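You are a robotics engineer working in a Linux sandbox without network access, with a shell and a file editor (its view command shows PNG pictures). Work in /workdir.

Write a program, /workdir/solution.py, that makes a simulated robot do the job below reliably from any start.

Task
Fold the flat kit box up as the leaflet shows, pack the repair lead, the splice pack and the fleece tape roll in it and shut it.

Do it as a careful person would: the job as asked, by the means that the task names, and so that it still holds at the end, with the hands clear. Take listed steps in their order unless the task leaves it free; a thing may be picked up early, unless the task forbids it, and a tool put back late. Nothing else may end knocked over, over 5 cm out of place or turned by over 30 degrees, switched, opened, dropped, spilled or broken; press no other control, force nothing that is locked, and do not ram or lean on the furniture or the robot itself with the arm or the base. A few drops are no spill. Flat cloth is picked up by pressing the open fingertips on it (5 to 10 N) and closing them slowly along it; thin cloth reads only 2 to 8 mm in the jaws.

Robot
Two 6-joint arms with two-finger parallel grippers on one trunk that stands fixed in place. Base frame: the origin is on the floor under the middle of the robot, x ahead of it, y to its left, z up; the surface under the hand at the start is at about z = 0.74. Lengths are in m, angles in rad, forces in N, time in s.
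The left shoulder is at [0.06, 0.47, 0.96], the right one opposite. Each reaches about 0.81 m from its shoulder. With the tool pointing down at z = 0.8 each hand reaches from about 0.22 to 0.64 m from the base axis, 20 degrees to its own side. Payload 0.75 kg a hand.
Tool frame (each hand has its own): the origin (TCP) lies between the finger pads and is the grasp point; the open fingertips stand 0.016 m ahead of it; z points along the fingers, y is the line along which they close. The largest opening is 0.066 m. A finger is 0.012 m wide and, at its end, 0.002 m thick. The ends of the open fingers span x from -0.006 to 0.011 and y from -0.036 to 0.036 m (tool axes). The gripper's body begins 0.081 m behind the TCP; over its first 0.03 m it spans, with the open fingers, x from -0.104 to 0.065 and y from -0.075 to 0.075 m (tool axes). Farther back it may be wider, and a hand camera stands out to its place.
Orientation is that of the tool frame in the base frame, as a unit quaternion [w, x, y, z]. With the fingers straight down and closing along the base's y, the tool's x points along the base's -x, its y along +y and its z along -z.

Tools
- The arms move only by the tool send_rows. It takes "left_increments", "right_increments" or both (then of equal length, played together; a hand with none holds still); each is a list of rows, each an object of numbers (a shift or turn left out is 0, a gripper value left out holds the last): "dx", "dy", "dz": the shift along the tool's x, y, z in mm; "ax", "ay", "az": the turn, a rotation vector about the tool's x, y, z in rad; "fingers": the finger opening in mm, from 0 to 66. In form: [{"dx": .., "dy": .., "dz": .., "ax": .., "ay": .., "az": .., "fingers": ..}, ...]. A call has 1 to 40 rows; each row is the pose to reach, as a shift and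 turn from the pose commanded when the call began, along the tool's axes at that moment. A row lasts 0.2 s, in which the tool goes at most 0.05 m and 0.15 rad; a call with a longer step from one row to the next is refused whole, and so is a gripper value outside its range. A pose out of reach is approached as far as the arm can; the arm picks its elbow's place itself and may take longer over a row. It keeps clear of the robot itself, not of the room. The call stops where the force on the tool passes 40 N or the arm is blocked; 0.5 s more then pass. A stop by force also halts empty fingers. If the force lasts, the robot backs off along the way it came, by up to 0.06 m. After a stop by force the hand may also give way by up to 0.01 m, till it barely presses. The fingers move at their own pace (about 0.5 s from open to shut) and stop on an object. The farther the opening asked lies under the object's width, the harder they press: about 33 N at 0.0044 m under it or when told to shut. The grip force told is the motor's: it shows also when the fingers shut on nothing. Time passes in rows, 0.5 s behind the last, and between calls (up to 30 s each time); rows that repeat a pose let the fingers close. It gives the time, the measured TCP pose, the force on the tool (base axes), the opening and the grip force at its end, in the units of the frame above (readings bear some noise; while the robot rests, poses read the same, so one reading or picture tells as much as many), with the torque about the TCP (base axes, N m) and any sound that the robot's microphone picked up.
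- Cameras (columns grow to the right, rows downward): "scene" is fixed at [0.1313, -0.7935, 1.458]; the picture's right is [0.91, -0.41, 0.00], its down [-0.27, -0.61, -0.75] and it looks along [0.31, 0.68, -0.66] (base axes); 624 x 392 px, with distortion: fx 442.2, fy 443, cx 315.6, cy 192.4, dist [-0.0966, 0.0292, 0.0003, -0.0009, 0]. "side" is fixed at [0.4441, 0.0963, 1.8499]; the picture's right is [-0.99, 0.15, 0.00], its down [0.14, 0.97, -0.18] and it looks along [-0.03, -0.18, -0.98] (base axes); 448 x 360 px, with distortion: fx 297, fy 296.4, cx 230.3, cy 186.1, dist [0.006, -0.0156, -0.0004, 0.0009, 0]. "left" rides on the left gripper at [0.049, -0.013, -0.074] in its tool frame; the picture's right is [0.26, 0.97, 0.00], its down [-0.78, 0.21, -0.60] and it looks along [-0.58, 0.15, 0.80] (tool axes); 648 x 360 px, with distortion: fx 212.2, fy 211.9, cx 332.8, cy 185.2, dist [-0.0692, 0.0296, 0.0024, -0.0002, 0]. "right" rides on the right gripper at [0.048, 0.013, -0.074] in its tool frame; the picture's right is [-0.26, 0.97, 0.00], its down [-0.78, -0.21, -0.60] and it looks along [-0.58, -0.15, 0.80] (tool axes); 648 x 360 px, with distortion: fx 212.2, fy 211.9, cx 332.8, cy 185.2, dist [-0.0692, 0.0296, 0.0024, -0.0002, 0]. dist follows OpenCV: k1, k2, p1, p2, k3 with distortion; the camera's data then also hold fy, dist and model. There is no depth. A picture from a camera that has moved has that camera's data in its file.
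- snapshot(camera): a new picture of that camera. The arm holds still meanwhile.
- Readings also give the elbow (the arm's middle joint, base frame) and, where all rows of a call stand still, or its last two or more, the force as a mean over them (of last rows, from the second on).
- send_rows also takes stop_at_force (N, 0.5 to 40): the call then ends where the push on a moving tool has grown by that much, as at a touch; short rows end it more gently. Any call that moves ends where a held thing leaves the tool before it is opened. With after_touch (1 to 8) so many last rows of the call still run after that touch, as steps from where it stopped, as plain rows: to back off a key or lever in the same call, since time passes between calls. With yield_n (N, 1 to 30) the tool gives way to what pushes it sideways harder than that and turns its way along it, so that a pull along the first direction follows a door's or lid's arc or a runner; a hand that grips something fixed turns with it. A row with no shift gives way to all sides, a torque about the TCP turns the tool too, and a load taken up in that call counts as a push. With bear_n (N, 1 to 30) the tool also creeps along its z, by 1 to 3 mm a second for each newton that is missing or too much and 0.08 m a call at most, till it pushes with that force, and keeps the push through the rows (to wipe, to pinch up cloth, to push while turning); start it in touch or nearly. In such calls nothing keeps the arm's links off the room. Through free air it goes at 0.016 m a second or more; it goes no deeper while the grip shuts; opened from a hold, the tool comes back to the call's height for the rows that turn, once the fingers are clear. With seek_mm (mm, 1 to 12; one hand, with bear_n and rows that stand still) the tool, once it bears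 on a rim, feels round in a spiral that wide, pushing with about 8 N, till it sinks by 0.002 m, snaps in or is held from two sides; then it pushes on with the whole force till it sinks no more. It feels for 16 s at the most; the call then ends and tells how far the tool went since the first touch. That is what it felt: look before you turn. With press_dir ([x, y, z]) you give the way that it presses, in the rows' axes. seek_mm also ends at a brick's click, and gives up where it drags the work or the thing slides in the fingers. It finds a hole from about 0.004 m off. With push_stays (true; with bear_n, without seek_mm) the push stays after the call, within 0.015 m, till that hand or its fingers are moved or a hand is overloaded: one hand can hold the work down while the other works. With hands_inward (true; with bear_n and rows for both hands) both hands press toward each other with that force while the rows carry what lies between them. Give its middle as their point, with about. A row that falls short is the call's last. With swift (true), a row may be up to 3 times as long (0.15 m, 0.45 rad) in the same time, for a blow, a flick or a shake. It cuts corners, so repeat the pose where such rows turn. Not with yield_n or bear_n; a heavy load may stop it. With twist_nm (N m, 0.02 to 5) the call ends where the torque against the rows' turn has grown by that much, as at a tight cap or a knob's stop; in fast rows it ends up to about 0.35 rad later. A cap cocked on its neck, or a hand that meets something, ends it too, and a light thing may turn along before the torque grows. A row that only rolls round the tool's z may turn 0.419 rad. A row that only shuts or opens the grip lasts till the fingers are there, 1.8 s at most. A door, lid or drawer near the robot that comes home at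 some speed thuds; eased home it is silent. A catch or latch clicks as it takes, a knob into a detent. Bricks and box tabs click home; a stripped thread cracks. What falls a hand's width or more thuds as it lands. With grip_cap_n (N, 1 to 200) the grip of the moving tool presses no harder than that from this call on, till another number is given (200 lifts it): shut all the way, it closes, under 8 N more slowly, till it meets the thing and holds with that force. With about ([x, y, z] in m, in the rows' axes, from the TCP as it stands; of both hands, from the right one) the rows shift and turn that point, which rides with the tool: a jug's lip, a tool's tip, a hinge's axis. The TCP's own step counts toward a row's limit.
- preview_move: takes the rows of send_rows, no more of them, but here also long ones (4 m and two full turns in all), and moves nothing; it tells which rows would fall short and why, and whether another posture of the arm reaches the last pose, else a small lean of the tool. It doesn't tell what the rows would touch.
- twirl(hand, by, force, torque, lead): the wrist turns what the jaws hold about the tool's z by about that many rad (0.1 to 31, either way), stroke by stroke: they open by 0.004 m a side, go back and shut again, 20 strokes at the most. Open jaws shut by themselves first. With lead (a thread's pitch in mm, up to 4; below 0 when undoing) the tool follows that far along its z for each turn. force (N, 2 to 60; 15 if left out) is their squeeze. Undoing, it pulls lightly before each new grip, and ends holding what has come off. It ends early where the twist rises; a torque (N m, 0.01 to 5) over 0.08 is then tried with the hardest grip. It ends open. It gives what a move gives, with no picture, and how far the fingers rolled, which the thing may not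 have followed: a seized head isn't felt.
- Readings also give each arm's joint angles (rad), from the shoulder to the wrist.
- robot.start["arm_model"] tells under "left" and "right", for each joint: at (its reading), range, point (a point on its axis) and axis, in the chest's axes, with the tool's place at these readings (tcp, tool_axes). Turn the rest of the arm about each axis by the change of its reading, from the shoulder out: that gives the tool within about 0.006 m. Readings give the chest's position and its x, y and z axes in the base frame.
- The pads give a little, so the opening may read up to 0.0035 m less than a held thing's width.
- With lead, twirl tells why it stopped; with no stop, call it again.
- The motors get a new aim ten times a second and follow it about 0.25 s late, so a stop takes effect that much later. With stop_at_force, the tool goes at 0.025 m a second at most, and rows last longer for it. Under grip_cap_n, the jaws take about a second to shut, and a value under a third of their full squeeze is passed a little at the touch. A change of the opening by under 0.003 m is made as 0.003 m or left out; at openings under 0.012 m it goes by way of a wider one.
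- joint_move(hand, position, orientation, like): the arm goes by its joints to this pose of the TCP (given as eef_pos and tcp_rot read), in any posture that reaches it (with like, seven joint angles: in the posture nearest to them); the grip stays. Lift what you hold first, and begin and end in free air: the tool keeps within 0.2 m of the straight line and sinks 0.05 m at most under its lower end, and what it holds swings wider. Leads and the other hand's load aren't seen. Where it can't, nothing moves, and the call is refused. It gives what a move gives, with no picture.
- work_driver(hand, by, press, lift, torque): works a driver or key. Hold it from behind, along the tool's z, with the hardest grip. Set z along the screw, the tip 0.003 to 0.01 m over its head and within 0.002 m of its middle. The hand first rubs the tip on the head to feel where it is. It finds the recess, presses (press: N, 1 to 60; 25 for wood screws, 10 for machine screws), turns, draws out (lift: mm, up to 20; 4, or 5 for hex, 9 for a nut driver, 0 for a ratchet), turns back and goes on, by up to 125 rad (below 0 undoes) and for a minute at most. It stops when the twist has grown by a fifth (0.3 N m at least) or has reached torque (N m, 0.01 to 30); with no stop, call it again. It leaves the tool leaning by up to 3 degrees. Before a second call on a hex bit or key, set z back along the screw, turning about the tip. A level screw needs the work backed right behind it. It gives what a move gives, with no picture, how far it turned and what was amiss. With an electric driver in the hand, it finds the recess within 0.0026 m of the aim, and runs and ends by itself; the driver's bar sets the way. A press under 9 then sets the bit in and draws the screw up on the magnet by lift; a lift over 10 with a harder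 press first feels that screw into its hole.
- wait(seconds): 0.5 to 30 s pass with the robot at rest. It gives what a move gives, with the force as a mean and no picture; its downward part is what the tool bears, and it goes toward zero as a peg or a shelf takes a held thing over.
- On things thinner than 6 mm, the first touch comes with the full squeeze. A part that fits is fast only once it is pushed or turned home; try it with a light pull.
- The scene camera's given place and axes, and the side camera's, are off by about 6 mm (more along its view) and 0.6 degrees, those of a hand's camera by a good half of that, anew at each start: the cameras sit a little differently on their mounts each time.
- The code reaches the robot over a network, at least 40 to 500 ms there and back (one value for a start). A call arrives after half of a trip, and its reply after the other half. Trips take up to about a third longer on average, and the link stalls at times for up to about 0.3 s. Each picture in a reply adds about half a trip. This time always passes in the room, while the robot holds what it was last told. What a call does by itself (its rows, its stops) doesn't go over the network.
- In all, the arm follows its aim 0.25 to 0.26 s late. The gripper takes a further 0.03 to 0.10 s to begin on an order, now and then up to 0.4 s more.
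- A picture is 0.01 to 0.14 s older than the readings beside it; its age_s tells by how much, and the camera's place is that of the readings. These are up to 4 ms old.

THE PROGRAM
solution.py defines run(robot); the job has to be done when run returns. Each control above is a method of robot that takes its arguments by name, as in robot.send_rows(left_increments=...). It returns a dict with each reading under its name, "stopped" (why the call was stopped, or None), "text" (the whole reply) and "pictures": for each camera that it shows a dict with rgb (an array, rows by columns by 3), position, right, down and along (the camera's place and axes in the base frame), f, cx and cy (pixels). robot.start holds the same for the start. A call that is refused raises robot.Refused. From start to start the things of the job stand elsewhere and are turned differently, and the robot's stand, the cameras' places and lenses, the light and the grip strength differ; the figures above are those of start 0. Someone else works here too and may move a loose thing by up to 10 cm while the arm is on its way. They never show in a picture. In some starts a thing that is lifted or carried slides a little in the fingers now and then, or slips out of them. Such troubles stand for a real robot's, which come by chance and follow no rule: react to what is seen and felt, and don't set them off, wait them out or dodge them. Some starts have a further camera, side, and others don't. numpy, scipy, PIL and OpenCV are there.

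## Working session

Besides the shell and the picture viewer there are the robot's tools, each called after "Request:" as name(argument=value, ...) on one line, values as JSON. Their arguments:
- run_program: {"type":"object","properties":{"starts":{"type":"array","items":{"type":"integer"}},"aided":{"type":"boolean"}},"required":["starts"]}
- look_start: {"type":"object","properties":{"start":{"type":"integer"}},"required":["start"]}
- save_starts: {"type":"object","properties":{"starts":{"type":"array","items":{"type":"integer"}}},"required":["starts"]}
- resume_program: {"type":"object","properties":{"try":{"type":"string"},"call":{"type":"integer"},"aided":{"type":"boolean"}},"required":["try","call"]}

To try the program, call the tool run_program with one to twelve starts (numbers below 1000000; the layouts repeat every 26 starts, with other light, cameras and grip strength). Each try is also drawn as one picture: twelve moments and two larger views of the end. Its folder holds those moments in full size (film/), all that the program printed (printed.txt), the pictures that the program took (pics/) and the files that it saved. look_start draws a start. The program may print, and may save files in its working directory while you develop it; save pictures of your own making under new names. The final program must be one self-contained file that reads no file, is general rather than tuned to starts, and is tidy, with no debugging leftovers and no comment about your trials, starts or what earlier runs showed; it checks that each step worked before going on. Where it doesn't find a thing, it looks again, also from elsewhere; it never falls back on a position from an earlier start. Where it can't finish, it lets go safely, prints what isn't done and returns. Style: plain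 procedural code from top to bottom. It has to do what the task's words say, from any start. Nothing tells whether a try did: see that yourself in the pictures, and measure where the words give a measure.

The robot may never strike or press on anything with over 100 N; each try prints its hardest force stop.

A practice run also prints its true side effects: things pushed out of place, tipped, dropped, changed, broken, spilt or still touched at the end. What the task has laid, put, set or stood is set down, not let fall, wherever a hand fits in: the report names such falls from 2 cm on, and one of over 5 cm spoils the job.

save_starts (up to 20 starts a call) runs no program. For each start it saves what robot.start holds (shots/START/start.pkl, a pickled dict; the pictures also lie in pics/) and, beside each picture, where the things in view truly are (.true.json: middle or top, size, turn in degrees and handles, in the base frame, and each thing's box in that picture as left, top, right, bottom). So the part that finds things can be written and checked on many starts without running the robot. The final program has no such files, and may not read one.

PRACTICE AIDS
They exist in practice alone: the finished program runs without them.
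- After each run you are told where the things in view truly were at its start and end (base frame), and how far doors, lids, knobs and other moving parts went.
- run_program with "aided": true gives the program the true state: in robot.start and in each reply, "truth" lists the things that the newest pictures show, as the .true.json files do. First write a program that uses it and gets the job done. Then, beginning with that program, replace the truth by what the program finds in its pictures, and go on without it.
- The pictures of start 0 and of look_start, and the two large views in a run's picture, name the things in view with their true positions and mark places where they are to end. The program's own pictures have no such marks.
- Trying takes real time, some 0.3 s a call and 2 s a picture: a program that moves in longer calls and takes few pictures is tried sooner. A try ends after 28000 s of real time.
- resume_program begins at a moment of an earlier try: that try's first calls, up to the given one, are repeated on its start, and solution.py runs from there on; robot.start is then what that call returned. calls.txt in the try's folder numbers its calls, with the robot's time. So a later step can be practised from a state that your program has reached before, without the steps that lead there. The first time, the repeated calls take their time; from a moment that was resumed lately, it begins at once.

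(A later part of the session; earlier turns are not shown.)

```bash
cd /workdir && ls && cat b.sh && wc -l src/*.py
```

```text
__pycache__
an1.py
an10.py
an11.py
an2.py
an3.py
an4.py
an5.py
an6.py
an7.py
an8.py
an9.py
an_carve.py
an_f.py
an_k.py
an_l.py
an_lay.py
an_r.py
an_s.py
an_t.py
b.sh
geo0.py
jt.py
pics
rect0.py
runs
sheet.py
shots
solution.py
src
start0
v
#!/bin/bash
cd /workdir; cat src/geo.py src/cal.py src/mot.py src/trk.py src/fold.py src/lid.py src/dev.py "$@" > solution.py; python3 -m py_compile solution.py
   182 src/cal.py
    92 src/dev.py
    16 src/e1.py
    10 src/e10.py
    13 src/e11.py
    10 src/e12.py
    13 src/e13.py
    13 src/e14.py
    10 src/e15.py
    22 src/e16.py
    25 src/e17.py
    22 src/e18.py
    11 src/e19.py
    28 src/e2.py
    23 src/e20.py
    15 src/e21.py
    25 src/e22.py
     7 src/e23.py
     6 src/e24.py
     5 src/e25.py
     5 src/e26.py
     9 src/e27.py
     5 src/e28.py
    26 src/e29.py
    15 src/e3.py
    23 src/e4.py
    28 src/e5.py
    35 src/e6.py
    28 src/e7.py
     9 src/e8.py
    15 src/e9.py
   293 src/fold.py
   243 src/fold_old.py
   251 src/fold_sweep.py
   111 src/geo.py
    71 src/lib0.py
    99 src/lid.py
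    99 src/lid_v1.py
   182 src/mot.py
    76 src/mot0.py
   161 src/trk.py
    44 src/vis0.py
  2376 total
```

```bash
cd /workdir && cat src/geo.py src/cal.py
```

```text
import pickle, time
import re
import cv2
import numpy as np
from scipy import ndimage as ndi
from scipy.spatial.transform import Rotation as Rot

HANDS = ('left', 'right')
SIGN = {'left': -1.0, 'right': 1.0}
SHOULDER = {'left': np.array([0.06, 0.47, 0.96]), 'right': np.array([0.06, -0.47, 0.96])}
TABLE = 0.74
CARD = 0.003
W = {}
LOG = []
np.set_printoptions(suppress=True, linewidth=200, precision=2)


def vec(*a):
    return np.array(a, float)


def unit(v):
    return np.asarray(v, float) / np.linalg.norm(v)


def rv(v):
    return cv2.Rodrigues(np.asarray(v, float))[0]


def rx(a):
    return rv([a, 0, 0])


def ry(a):
    return rv([0, a, 0])


def rz(a):
    return rv([0, 0, a])


def rotvec(R):
    return Rot.from_matrix(R).as_rotvec()


def fk(h, q):
    s = SIGN[h]
    upper = rz(s * q[0]) @ ry(q[1])
    fore = upper @ ry(q[2])
    wrist = fore @ rz(s * q[3]) @ ry(q[4])
    return SHOULDER[h] + upper @ [0.06, 0, 0.3] + fore[:, 2] * 0.3 + wrist[:, 2] * 0.1997, wrist @ rz(s * q[5])


def ik(h, p, R):
    s = SIGN[h]
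    w = p - R[:, 2] * 0.1997 - SHOULDER[h]
    upper, knee = np.hypot(0.06, 0.3), np.arctan2(0.06, 0.3)
    heading = np.arctan2(w[1], w[0])
    bend = np.arccos(np.clip((w @ w - upper ** 2 - 0.09) / (0.6 * upper), -1, 1))
    lean = np.arctan2(np.hypot(w[0], w[1]), w[2]) - np.arctan2(0.3 * np.sin(bend), upper + 0.3 * np.cos(bend))
    M = (rz(heading) @ ry(lean + bend)).T @ R
    return vec(s * heading, lean - knee, bend + knee, s * np.arctan2(M[1, 2], M[0, 2]),
               np.arccos(np.clip(M[2, 2], -1, 1)), s * np.arctan2(M[2, 1], -M[2, 0]))


def stretch(h, p, R):
    return np.linalg.norm(p - R[:, 2] * 0.1997 - SHOULDER[h])


def read(h, r=None):
    r = r or W['now']
    q = r[h + '_tcp_rot']
    return np.array(r[h + '_eef_pos']), Rot.from_quat([q[1], q[2], q[3], q[0]]).as_matrix()


def read_joints(h, r=None):
    return np.array((r or W['now'])[h + '_joint angles'])[[0, 1, 3, 4, 5, 6]]


def project(pic, q):
    z = np.maximum(q[..., 2], 1e-3)
    x, y = q[..., 0] / z, q[..., 1] / z
    k1, k2, p1, p2, k3 = pic['dist']
    r2 = np.minimum(x * x + y * y, 6)
    g = 1 + r2 * (k1 + r2 * (k2 + r2 * k3))
    return np.stack([pic['f'] * (x * g + 2 * p1 * x * y + p2 * (r2 + 2 * x * x)) + pic['cx'],
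                     pic['fy'] * (y * g + p1 * (r2 + 2 * y * y) + 2 * p2 * x * y) + pic['cy']], -1)


def unproject(pic, uv):
    K = np.array([[pic['f'], 0, pic['cx']], [0, pic['fy'], pic['cy']], [0, 0, 1]])
    xy = cv2.undistortPointsIter(np.reshape(uv, (-1, 1, 2)).astype(float), K, np.array(pic['dist'], float),
                                 None, None, (3, 30, 1e-9)).reshape(-1, 2)
    return np.c_[xy, np.ones(len(xy))]


def in_view(pic, q, uv, border=3):
    rows, cols = pic['rgb'].shape[:2]
    return ((q[..., 2] > 0.02) & (np.hypot(q[..., 0], q[..., 1]) < 2.3 * q[..., 2]) & (uv[..., 0] > border)
            & (uv[..., 0] < cols - 1 - border) & (uv[..., 1] > border) & (uv[..., 1] < rows - 1 - border))


def sample(image, uv):
    uv = uv.astype(np.float32)
    return cv2.remap(image, uv[..., 0], uv[..., 1], cv2.INTER_LINEAR, borderMode=cv2.BORDER_REPLICATE)


def jacobian(h, q):
    p, R = fk(h, q)
    moved = [fk(h, q + e * 1e-5) for e in np.eye(6)]
    return np.array([np.r_[p1 - p, rotvec(R1 @ R.T)] for p1, R1 in moved]).T * 1e5
HALF = [(0, -201.7), (38, -201.7), (39.5, -204.7), (71, -204.7), (72.5, -201.7), (96.2, -201.7), (99, -156.2),
        (99, -149.5), (102.5, -149.5), (102.5, -101.5), (104.5, -101.5), (104.5, -157.2), (137.9, -157.2),
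        (147.9, -138.1), (147.9, -98.2), (149.9, -98.2), (149.9, 98.2), (147.9, 98.2), (147.9, 136.1),
        (137.9, 155.5), (104.5, 155.5), (104.5, 101.5), (102.5, 101.5), (102.5, 149.7), (98.5, 149.7), (98.5, 157.7),
        (111.2, 162.9), (122.7, 175.1), (137.3, 200.7), (137.3, 322.4), (98.2, 338.1), (98.2, 343.3), (93, 343.3),
        (80.8, 384.7), (0, 384.7)]
OUTLINE = np.array(HALF + [(-x, y) for x, y in HALF[-2:0:-1]]) / 1e3
HAND_SPREAD = np.r_[0.02, 0.01, 0.01, 0.035, 0.035, 0.035, 0.005, 0.005, 0.003, 0.003, 0.005, [0.004] * 3]
NUDGE_SPREAD = np.r_[[0.0006] * 3, [0.002] * 3]
MOUNT = {'left': (-0.5438, -0.4179, 1.2643), 'right': (-0.4483, -0.5822, 1.7595)}
FINGER_SHAPES = np.array([[[-9.0, 35.0, -4.0], [-1.6, 33.0, 16.0], [8.7, 33.1, 16.1], [12.4, 42.8, -4.0]],
                          [[-7.6, 34.1, -4.0], [-1.7, 32.9, 16.0], [8.5, 32.9, 16.0], [12.7, 41.0, -4.0]]]) / 1e3
FIXED_SPREAD = np.r_[0.006, 0.006, 0.012, [0.01] * 3]


def outline_samples():
    points, normals = [], []
    for a, b in zip(OUTLINE, np.roll(OUTLINE, -1, 0)):
        length = np.linalg.norm(b - a)
        if length < 0.008 or (0.1 < abs(a[0]) < 0.106 and a[0] == b[0]):
            continue
        t = (b - a) / length
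        for s in np.linspace(0.002, length - 0.002, max(2, int(length / 0.005))):
            points.append([*(a + t * s), CARD])
            normals.append([t[1], -t[0], 0])
    return np.array(points), np.array(normals)


def prepare(pic, name, r):
    u, _, vt = np.linalg.svd(np.array([pic['right'], pic['down'], pic['along']], float).T)
    pic = dict(pic, name=name, told=(np.array(pic['position'], float), u @ vt), nudge=np.zeros(6))
    if name in HANDS:
        pic['q'] = read_joints(name, r)
        pic['opening'] = r[name + '_grip_width']
    rgb = cv2.GaussianBlur(pic['rgb'].astype(np.float32), (0, 0), 0.6)
    pic['red'], pic['value'] = rgb[..., 0].copy(), rgb.max(2)
    pic['warm'] = (rgb[..., 0] - rgb[..., 2]) / (rgb[..., 0] + rgb[..., 2] + 30)
    return pic


def bent(h, q, cal):
    load = vec(0, np.sin(q[1] + 0.2) + 0.7 * np.sin(q[1] + q[2]) - 1.3, np.sin(q[1] + q[2]) - 0.9, 0, 0, 0)
    return q + cal[:6] + load * vec(0, cal[6], cal[7], 0, 0, 0)


def mount(h, cal):
    R = rv(MOUNT[h])
    return vec(0.0487, 0.013 * SIGN[h], -0.0742) + R @ cal[-6:-3], R @ rv(cal[-3:])


def camera(pic, cal=None, nudge=None):
    name = pic['name']
    cal = W['cal'][name] if cal is None else cal
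    nudge = pic['nudge'] if nudge is None else nudge
    if name in HANDS:
        (p, R), (c, M) = fk(name, bent(name, pic['q'], cal)), mount(name, cal)
        c, R = p + R @ c, R @ M
    else:
        c, R = pic['told']
        c, R = c + R @ cal[:3], R @ rv(cal[3:])
    return c + nudge[:3], rv(nudge[3:]) @ R


def finger_edges(h, opening):
    points, ahead = [], []
    for shape, side in zip(FINGER_SHAPES, (SIGN[h], -SIGN[h])):
        g = (shape + [0, opening / 2 - 0.033, 0]) * [1, side, 1]
        for a, b, count in zip(g, g[1:], (8, 5, 8)):
            for t in np.linspace(0.17, 0.85, count):
                points.append(a + (b - a) * t)
                ahead.append(unit(b - a) * side)
    return np.array(points), np.array(ahead)


def finger_targets(pic, cal, reach):
    points, ahead = finger_edges(pic['name'], pic['opening'])
    c, R = mount(pic['name'], cal)
    uv = project(pic, (points - c) @ R)
    along = project(pic, (points + ahead * 1e-3 - c) @ R) - uv
    n = along[:, ::-1] * [1, -1] / np.linalg.norm(along, axis=1)[:, None]
    s = np.arange(-reach - 2, reach + 2.01, 0.5)
    value = sample(pic['value'], uv[:, None] + n[:, None] * s[None, :, None])
    ok, shift = peak((value[:, 6:-2] - value[:, 2:-6]) * (value[:, :-8] < 70), s[4:-4], 20)
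    return points[ok], (uv + n * shift[:, None])[ok], n[ok]


def peak(rise, s, least):
    k = np.argmax(rise * (1 - 0.3 * np.abs(s) / s[-1]), 1)
    i = np.arange(len(k))
    ok = (rise[i, k] > least) & (k > 0) & (k < len(s) - 1)
    k = np.clip(k, 1, len(s) - 2)
    a, b, c = rise[i, k - 1], rise[i, k], rise[i, k + 1]
    return ok, s[k] + (s[1] - s[0]) * np.clip(0.5 * (a - c) / np.minimum(a - 2 * b + c, -1e-6), -1, 1)


def placed(box, points):
    return points @ rz(box[2]).T + [box[0], box[1], TABLE]


def find_blank(pics):
    step = 0.005
    X, Y = np.meshgrid(np.arange(-0.1, 1.0, step), np.arange(-0.8, 0.8, step))
    grid = np.stack([X, Y, 0 * X + TABLE], -1)
    votes = np.zeros(X.shape, np.float32)
    for pic in pics:
        c, R = camera(pic)
        q = (grid - c) @ R
        uv = project(pic, q)
        warm, red = sample(pic['warm'], uv), sample(pic['red'], uv)
        votes += in_view(pic, q, uv) * (1.0 * ((warm > 0.1) & (red > 90)) - (warm < -0.12))
    best = (-1e9, None)
    for yaw in np.radians(np.arange(0, 360, 2)):
        shape = np.zeros((181, 181), np.uint8)
        corners = (OUTLINE - [0, 0.09]) @ rz(yaw)[:2, :2].T / step + 90
        cv2.fillPoly(shape, [np.round(corners * 16).astype(np.int32)], 1, shift=4)
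        pattern = 3.0 * shape - 2.0 * cv2.dilate(shape, np.ones((9, 9)))
        score = cv2.matchTemplate(votes, pattern.astype(np.float32), cv2.TM_CCORR) / shape.sum()
        i, j = np.unravel_index(score.argmax(), score.shape)
        if score[i, j] > best[0]:
            best = (score[i, j], vec(X[i + 90, j + 90] + 0.09 * np.sin(yaw), Y[i + 90, j + 90] - 0.09 * np.cos(yaw), yaw))
    return best[1] if best[0] > 0.3 else None


def edge_targets(pic, cam, points, normals, reach):
    c, R = cam
    q = (points - c) @ R
    uv = project(pic, q)
    along = project(pic, (points + np.cross([0, 0, 1e-3], normals) - c) @ R) - uv
    n = along[:, ::-1] * [1, -1] / (np.linalg.norm(along, axis=1)[:, None] + 1e-9)
    n *= np.sign(((project(pic, (points + normals * 1e-3 - c) @ R) - uv) * n).sum(1))[:, None]
    s = np.arange(-reach - 4, reach + 4.01, 0.5)
    line = uv[:, None] + n[:, None] * s[None, :, None]
    warm, red = sample(pic['warm'], line), sample(pic['red'], line)
    drop = (red[:, 6:-10] - red[:, 10:-6]) * (warm[:, :-16] > 0.07) * (warm[:, 16:] < -0.04)
    ok, shift = peak(drop, s[8:-8], 12)
    return ok & in_view(pic, q, uv, 5), uv + n * shift[:, None], n


def linearise(miss, y):
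    r = miss(y)
    return r, np.stack([miss(y + e * 1e-5) - r for e in np.eye(len(y))], 1) * 1e5


def calibrate(pics, reaches):
    names = list(W['cal'])
    spread = np.concatenate([[0.05, 0.05, 0.2]] + [HAND_SPREAD if n in HANDS else FIXED_SPREAD for n in names]
                            + [NUDGE_SPREAD * (1 if p['name'] in HANDS else 0.01) for p in pics])
    ends = 3 + np.cumsum([0] + [len(W['cal'][n]) for n in names])
    x = np.concatenate([W['box']] + [W['cal'][n] for n in names] + [p['nudge'] for p in pics])
    mean = np.r_[x[:3], np.zeros(len(x) - 3)]
    points, normals = outline_samples()
    for reach in reaches:
        A, b, misses = np.diag(spread ** -2.0), (mean - x) / spread ** 2, []
        for i, pic in enumerate(pics):
            k = names.index(pic['name'])
            own = np.r_[0:3, ends[k]:ends[k + 1], ends[-1] + 6 * i + np.arange(6)]
            y = x[own]
            span = reach if pic['name'] in HANDS else max(3, reach / 3)
            ok, target, n = edge_targets(pic, camera(pic, y[3:-6], y[-6:]), placed(y, points), normals @ rz(y[2]).T, span)
            if pic['name'] in HANDS:
                tips, tip_target, tip_n = finger_targets(pic, y[3:-6], min(reach, 16))

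            def miss(y):
                c, R = camera(pic, y[3:-6], y[-6:])
                r = ((project(pic, (placed(y, points[ok]) - c) @ R) - target[ok]) * n[ok]).sum(1)
                if pic['name'] in HANDS:
                    c, R = mount(pic['name'], y[3:-6])
                    r = np.r_[r, ((project(pic, (tips - c) @ R) - tip_target) * tip_n).sum(1)]
                return r
            if ok.sum() < 20:
                continue
            r, J = linearise(miss, y)
            w = 1 / (1 + (r / max(0.6, span / 5)) ** 2) / max(1.5, span / 2) ** 2
            A[np.ix_(own, own)] += J.T @ (J * w[:, None])
            b[own] -= J.T @ (w * r)
            misses.append((pic['name'], int(ok.sum()), round(float(np.median(np.abs(r))), 2)))
        x = x + np.linalg.solve(A, b)
    W['box'] = x[:3]
    W['cal'] = {n: x[ends[k]:ends[k + 1]] for k, n in enumerate(names)}
    for pic, nudge in zip(pics, x[ends[-1]:].reshape(-1, 6)):
        pic['nudge'] = nudge
    return misses
```

```bash
cd /workdir && cat src/mot.py src/trk.py
```

```text
TIP = vec(0.0035, 0, 0.016)
LAG = np.array([[4, 28, 10, 4, 6, 4], [-4, -12, -10, -4, -4, -4]]) / 1e3
UP = vec(0, 0, 1)
STIFFNESS = vec(200, 260, 280, 100, 100, 20)


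def aim(z, x):
    z = unit(z)
    y = unit(np.cross(z, x))
    return np.c_[np.cross(y, z), y, z]


def send(paths, **options):
    """Plays the hands' poses; a stop because card gave way between the fingers only interrupts them."""
    count = max(len(path) for path in paths.values())
    paths = {h: path + path[-1:] * (count - len(path)) for h, path in paths.items()}
    while any(paths.values()):
        args = {}
        for h, path in paths.items():
            p0, R0 = W['cmd'][h]
            rows = [np.r_[R0.T @ (p - p0) * 1e3, rotvec(R0.T @ R), np.clip(fingers, 0, 66)] for p, R, fingers in path[:40]]
            args[h + '_increments'] = [dict(zip(('dx', 'dy', 'dz', 'ax', 'ay', 'az', 'fingers'), map(float, row))) for row in rows]
            W['cmd'][h] = path[:40][-1][:2]
        r = W['now'] = W['robot'].send_rows(**args, **options)
        note_move(r, options)
        if not r['stopped'] and 'out of reach' not in r['text']:
            paths = {h: path[40:] for h, path in paths.items()}
            continue
        W['cmd'].update({h: read(h) for h in paths})
        gave = re.search(r'row (\d+).*left the tool', r['stopped'] or '')
        if not gave or W['load']:
            for h in paths:
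                W['push'][h], W['aim'][h] = np.zeros(3), (*tip(h), W['aim'][h][2])
            return False
        for h, path in paths.items():
            rest = path[min(int(gave[1]), len(path) - 1):]
            paths[h] = [blend((*read(h), rest[0][2]), rest[0], t) for t in (0.35, 0.7)] + rest
    return True


def tip(h):
    p, R = fk(h, bent(h, read_joints(h), W['cal'][h]))
    return p + R @ TIP, R


def motor_joints(h, p, R):
    q = ik(h, p - R @ TIP, R)
    return 2 * q - bent(h, q - W['cal'][h][:6], W['cal'][h]) - W['cal'][h][:6]


def blend(a, b, t):
    return a[0] + (b[0] - a[0]) * t, rv(rotvec(b[1] @ a[1].T) * t) @ a[1], a[2] + (b[2] - a[2]) * t


def between(a, b, step, turn):
    n = int(max(np.linalg.norm(b[0] - a[0]) / step, np.linalg.norm(rotvec(b[1] @ a[1].T)) / turn)) + 1
    return [blend(a, b, t) for t in np.arange(1, n + 1) / n]


def strain(h, q, force):
    """How far each joint's aim must lead for the fingertips to exert this force."""
    return jacobian(h, q).T @ np.r_[force, np.cross(fk(h, q)[1] @ TIP, force)] / STIFFNESS if force.any() else 0


def follow(routes, step=0.025, turn=0.1, push=None, **options):
    """Moves the fingertips through poses (place, axes, opening in mm), leading each joint by its friction."""
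    paths, before = {}, {h: read_joints(h) for h in routes}
    for h, route in routes.items():
        path, last, sent = [], W['aim'][h], (*W['cmd'][h], W['aim'][h][2])
        q0 = motor_joints(h, *last[:2])
        q0 = q0 + strain(h, q0, W['push'][h])
        W['push'][h] = (push or {}).get(h, W['push'][h])
        for goal in route:
            goal = (goal[0], last[1] if goal[1] is None else goal[1], last[2] if goal[2] is None else goal[2])
            for p, R, fingers in between(last, goal, step, turn):
                q = motor_joints(h, p, R)
                q = q + strain(h, q, W['push'][h])
                way = W['way'][h] = np.clip(W['way'][h] + (q - q0) / 0.002, -1, 1)
                lag = W['lag'][h]
                pose = (*fk(h, q - (lag[0] * (1 - way) + lag[1] * (1 + way)) / 2), fingers)
                path += between(sent, pose, 0.048, 0.145)
                q0, sent = q, pose
            last = goal
        paths[h], W['aim'][h] = path, last
    done = send(paths, **options)
    W['moved'] = {h: read_joints(h) - before[h] for h in routes}
    return done


def learn_lag(h):
    """In free air, learns how far each joint trails its command; what friction can't explain is a command that was reset."""
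    lag, way = W['lag'][h], W['way'][h]
    seen = read_joints(h) - ik(h, *W['cmd'][h])
    sliding = (np.abs(way) > 0.99) & (W['moved'].get(h, 0) * way > 0.002)
    likely = np.clip(seen, np.where(sliding & (way < 0), LAG[0], LAG[1]) - 0.014, np.where(sliding & (way > 0), LAG[1], LAG[0]) + 0.014)
    if np.abs(seen - likely).max() > 0.012:
        note('resync %s' % ((seen - likely) * 1e3).round(), h)
    W['cmd'][h] = fk(h, read_joints(h) - likely)
    for j in range(6):
        side = int(way[j] > 0)
        if sliding[j] or (likely[j] - lag[side, j]) * way[j] < 0:
            lag[side, j] += 0.8 * (likely[j] - lag[side, j])


def miss_by(h):
    return tip(h)[0] - W['aim'][h][0]


def correct(h):
    """Makes the next move take up what the hand has missed in free air."""
    learn_lag(h)
    short = motor_joints(h, *W['aim'][h][:2]) - read_joints(h)
    W['way'][h] = np.where(np.abs(short) > 0.0015, np.sign(short), W['way'][h])


def move(h, p, R=None, fingers=None, **options):
    return follow({h: [(p, R, fingers)]}, **options)


def above(pose, mm):
    return (pose[0] + UP * mm / 1e3, *pose[1:])


def land(goals, heights=(26, 16, 8)):
    """Lowers the hands onto their goals in steps that each correct the last."""
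    for height in heights:
        follow({h: [above(goal, height)] for h, goal in goals.items()})
        for h in goals:
            correct(h)
    return follow({h: [goal] for h, goal in goals.items()}, step=0.005)


def snap(name):
    r = W['robot'].snapshot(camera=name)
    note_snap(name, r)
    return prepare(r['pictures'][name], name, W['now'])


def begin(robot):
    W['robot'], W['now'] = robot, robot.start
    W['cal'] = {n: np.zeros(14 if n in HANDS else 6) for n in dict.fromkeys((*HANDS, *robot.start.get('pictures', ())))}
    W['cmd'] = {h: read(h) for h in HANDS}
    W['aim'] = {h: (*tip(h), W['now'][h + '_grip_width'] * 1e3) for h in HANDS}
    W['push'] = {h: np.zeros(3) for h in HANDS}
    W['way'] = {h: np.zeros(6) for h in HANDS}
    W['lag'] = {h: LAG.copy() for h in HANDS}
    W['moved'] = {}
    W['fold'], W['load'] = dict.fromkeys(NAMES[1:], 0.0), None


def take_sides():
    lid_way = rz(W['box'][2])[:, 1]
    W['far'] = 1.0 if rz(W['box'][2])[0, 0] > 0 else -1.0
    return ('left', 'right') if lid_way[1] < 0 else ('right', 'left')


def way(a, b, z):
    return rz(W['box'][2]) @ vec(a * W['far'], b, z)


def at(a, b, z):
    """A place in mm from the middle of the box floor: a away from the robot, b toward the lid, z over the bench."""
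    return way(a, b, z) / 1e3 + [W['box'][0], W['box'][1], TABLE]


def local(p):
    return rz(W['box'][2]).T @ (p - [W['box'][0], W['box'][1], TABLE]) * 1e3 * [W['far'], 1, 1]


def tool(lean_a, lean_b, side):
    """Tool axes whose fingers point down, leaning by degrees toward +a and +b, the camera at bearing side (0: +a, 90: +b)."""
    t = np.radians([lean_a, lean_b, side])
    return aim(way(np.tan(t[0]), np.tan(t[1]), -1), way(np.cos(t[2]), np.sin(t[2]), 0))


def by_finger(p, R, toward, opening):
    """The pose that puts the tip of the finger on the side toward at p."""
    return p - R[:, 1] * np.sign(R[:, 1] @ toward) * opening / 2e3, R, opening


def bear(h, force):
    return follow({h: [W['aim'][h]]}, push={h: np.array(force, float)})


def both(half):
    return half + [(-a, b) for a, b in half[::-1]]


# Each panel of the blank, in mm: the panel it hangs on, its crease's distance from the floor's middle,
# the way it lies from that crease, and its outline.
PANELS = {
    'floor': (None, 0, (0, 0), both([(101.5, -101.5), (101.5, 101.5)])),
    'front': ('floor', 101.5, (0, -1), both([(102.5, -101.5), (102.5, -149.5)])),
    'top': ('front', 149.5, (0, -1), both([(99, -149.5), (99, -156.2)])),
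    'inner': ('top', 156.2, (0, -1), both([(99, -156.2), (96.2, -201.7), (72.5, -201.7), (71, -204.7), (39.5, -204.7), (38, -201.7)])),
    'back': ('floor', 101.5, (0, 1), both([(102.5, 101.5), (102.5, 149.7)])),
    'lid': ('back', 149.7, (0, 1), both([(98.3, 149.7), (98.3, 342.7)])),
    'flap': ('lid', 342.7, (0, 1), both([(93, 342.7), (80.8, 384.7)]))}
for side, s in (('near', -1), ('far', 1)):
    PANELS[side + ' side'] = ('floor', 101.5, (s, 0), np.array([(101.5, -98.2), (149.9, -98.2), (149.9, 98.2), (101.5, 98.2)]) * [s, 1])
    PANELS[side + ' front ear'] = (side + ' side', 98.2, (0, -1), np.array(
        [(104.5, -98.2), (104.5, -157.2), (137.9, -157.2), (147.9, -138.1), (147.9, -98.2)]) * [s, 1])
    PANELS[side + ' back ear'] = (side + ' side', 98.2, (0, 1), np.array(
        [(104.5, 98.2), (104.5, 155.5), (137.9, 155.5), (147.9, 136.1), (147.9, 98.2)]) * [s, 1])
    PANELS[side + ' wing'] = ('lid', 97, (s, 0), np.array(
        [(97, 157.7), (98.5, 157.7), (111.2, 162.9), (122.7, 175.1), (137.3, 200.7), (137.3, 322.4), (97, 338.5)]) * [s, 1])
NAMES = list(PANELS)
SLOT = np.array([(38, -96.8), (73, -96.8), (73, -92.8), (38, -92.8)])


def panel_samples():
    """Points along the panels' edges, their outward normals and their panels; and a map of the flat blank's panels."""
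    points, normals, owners, chart = [], [], [], np.full((1300, 700), -1, np.int16)
    shapes = [(k, np.array(PANELS[name][3], float), 1) for k, name in enumerate(NAMES)]
    for k, corners, solid in shapes + [(0, SLOT * [s, 1], -1) for s in (1, -1)]:
        cv2.fillPoly(chart, [np.round(corners * 2 + [350, 450]).astype(np.int32)], k if solid > 0 else -1)
        turning = solid * np.sign(cv2.contourArea(corners.astype(np.float32), True))
        for a, b in zip(corners, np.roll(corners, -1, 0)):
            length = np.linalg.norm(b - a)
            t = (b - a) / length
            for s in np.linspace(3, length - 3, max(2, int(length / 6))) if length > 10 else ():
                points.append([*(a + t * s), 0])
                normals.append(vec(t[1], -t[0], 0) * turning)
                owners.append(k)
    return np.array(points), np.array(normals), np.array(owners), chart


EDGE_POINTS, EDGE_NORMALS, EDGE_OWNERS, CHART = panel_samples()


def frames(state):
    """For each panel the turn and shift that take its flat mid-plane (mm) to its place in the room (m)."""
    turns, shifts = [rz(state[2]) * [W['far'], 1, 1] / 1e3], [vec(state[0], state[1], TABLE + CARD / 2)]
    for name, angle in zip(NAMES[1:], state[3:]):
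        parent, distance, out = PANELS[name][:3]
        out, k = vec(*out, 0), NAMES.index(parent)
        R = (np.eye(3) + (np.cos(angle) - 1) * (np.outer(out, out) + np.outer(UP, UP))
             + np.sin(angle) * (np.outer(UP, out) - np.outer(out, UP)))
        shifts.append(shifts[k] + turns[k] @ (out - R @ out) * distance)
        turns.append(turns[k] @ R)
    return np.array(turns), np.array(shifts)


def box_state():
    return np.r_[W['box'], np.radians([W['fold'][name] for name in NAMES[1:]])]


def in_room(state, points, owners):
    turns, shifts = frames(state)
    return np.einsum('nij,nj->ni', turns[owners], points) + shifts[owners]


def first_hit(state, eye, targets):
    """Which panel a ray from the eye to each target meets first (-1: none), and at what share of the way."""
    turns, shifts = frames(state)
    start = np.einsum('kji,kj->ki', turns, eye - shifts) * 1e6
    ray = np.einsum('kji,nj->nki', turns, targets - eye) * 1e6
    share = -start[:, 2] / np.where(np.abs(ray[..., 2]) < 1e-9, 1e-9, ray[..., 2])
    spot = np.clip((start[:, :2] + ray[..., :2] * share[..., None]) * 2 + [350.5, 450.5], 0, [699, 1299]).astype(int)
    share = np.where((CHART[spot[..., 1], spot[..., 0]] == np.arange(len(NAMES))) & (share > 0), share, np.inf)
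    return np.where(np.isfinite(share.min(1)), share.argmin(1), -1), share.min(1)


def visible_edges(pic, state):
    """The edge points that the picture should show, their pixels and normals, and whether card lies behind them."""
    c, R = camera(pic)
    middle = in_room(state, EDGE_POINTS, EDGE_OWNERS)
    ahead = in_room(state, EDGE_POINTS + np.cross(UP, EDGE_NORMALS), EDGE_OWNERS) - middle
    across = np.cross(ahead, middle - c)
    across /= np.linalg.norm(across, axis=1)[:, None] + 1e-12
    flat = np.einsum('nji,nj->ni', frames(state)[0][EDGE_OWNERS], across) * 1e3
    facing = (flat * EDGE_NORMALS).sum(1)
    across, flat = across * np.sign(facing)[:, None], flat * np.sign(facing)[:, None]
    points = EDGE_POINTS + np.outer(np.sign(flat[:, 2]), UP) * 1.5
    rim = in_room(state, points, EDGE_OWNERS)
    q = (rim - c) @ R
    uv = project(pic, q)
    along = project(pic, (rim + ahead - c) @ R) - uv
    n = along[:, ::-1] * [1, -1] / (np.linalg.norm(along, axis=1)[:, None] + 1e-9)
    n *= np.sign(((project(pic, (rim + across * 1e-3 - c) @ R) - uv) * n).sum(1))[:, None]
    behind, share = first_hit(state, c, middle + across * 0.0025)
    seen = in_view(pic, q, uv, 5) & (first_hit(state, c, middle)[1] > 0.985) & (share > 1.08)
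    return points[seen], EDGE_OWNERS[seen], uv[seen], n[seen], behind[seen] >= 0


def edge_strength(pic, uv, n, on_card, reach):
    """How much the picture looks like the card's edge at each step along the normals."""
    s = np.arange(-reach - 4, reach + 4.01, 0.5)
    line = uv[:, None] + n[:, None] * s[None, :, None]
    warm, shade = sample(pic['warm'], line), np.log(sample(pic['red'], line) + 20)
    card = np.maximum(warm[:, :-16], warm[:, 4:-12]) > 0.07
    against_bench = (warm[:, 6:-10] - warm[:, 10:-6]) * (np.minimum(warm[:, 12:-4], warm[:, 16:]) < 0.04) * (sample(pic['value'], line)[:, 16:] > 45)
    against_card = 0.5 * np.abs(shade[:, 6:-10] - shade[:, 10:-6]) * (warm[:, 16:] > 0.07)
    return np.where(on_card[:, None], against_card, against_bench) * card, s[8:-8]


def family(names):
    """The numbers of these panels and of all that hang on them."""
    members = []
    for k, name in enumerate(NAMES):
        if name in names or (k and NAMES.index(PANELS[name][0]) in members):
            members.append(k)
    return members


def fit_box(pics, loose=(), reaches=(14, 9, 5, 3), unknown=(), drift=1.0):
    """Fits the box's place and its creases' angles to the edges in the pictures; loose creases may have moved far."""
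    state = mean = box_state()
    spread = np.r_[0.01 * drift, 0.01 * drift, 0.05 * drift, [0.3 if name in loose else 0.01 for name in NAMES[1:]]]
    for reach in reaches:
        A, b, found, wanted = np.diag(spread ** -2.0), (mean - state) / spread ** 2, 0, 1
        for pic in pics:
            points, owners, uv, n, on_card = visible_edges(pic, state)
            if len(points) < 10:
                continue
            ok, shift = peak(*edge_strength(pic, uv, n, on_card, reach), 0.07)
            ok &= ~np.isin(owners, family(unknown))
            if ok.sum() < 10:
                continue
            c, R = camera(pic)
            target = (uv + n * shift[:, None])[ok]
            r, J = linearise(lambda y: ((project(pic, (in_room(y, points[ok], owners[ok]) - c) @ R) - target) * n[ok]).sum(1), state)
            w = np.where(on_card[ok], 0.3, 1) / (1 + (r / max(1, reach / 4)) ** 2) / max(2, reach / 2) ** 2
            A, b = A + J.T @ (J * w[:, None]), b - J.T @ (w * r)
            found, wanted = found + (np.abs(r) < 2).sum(), wanted + len(points)
        state = state + np.linalg.solve(A, b)
    W['box'], W['fold'] = state[:3], dict(zip(NAMES[1:], np.degrees(state[3:])))
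    return found / wanted


def find_fold(pics, name, low, high):
    """Sets a crease to the angle at which its panel's edges agree best with the pictures."""
    angles, scores = np.arange(low, high + 1, 2.0), []
    for W['fold'][name] in angles:
        scores.append(0)
        for pic in pics:
            points, owners, uv, n, on_card = visible_edges(pic, box_state())
            own = np.isin(owners, family([name]))
            if own.any():
                strength = edge_strength(pic, uv[own], n[own], on_card[own], 2)[0].max(1)
                scores[-1] += (np.minimum(strength, 0.2) - 0.03).sum()
    W['fold'][name] = angles[np.argmax(scores)]
    return max(scores)
```

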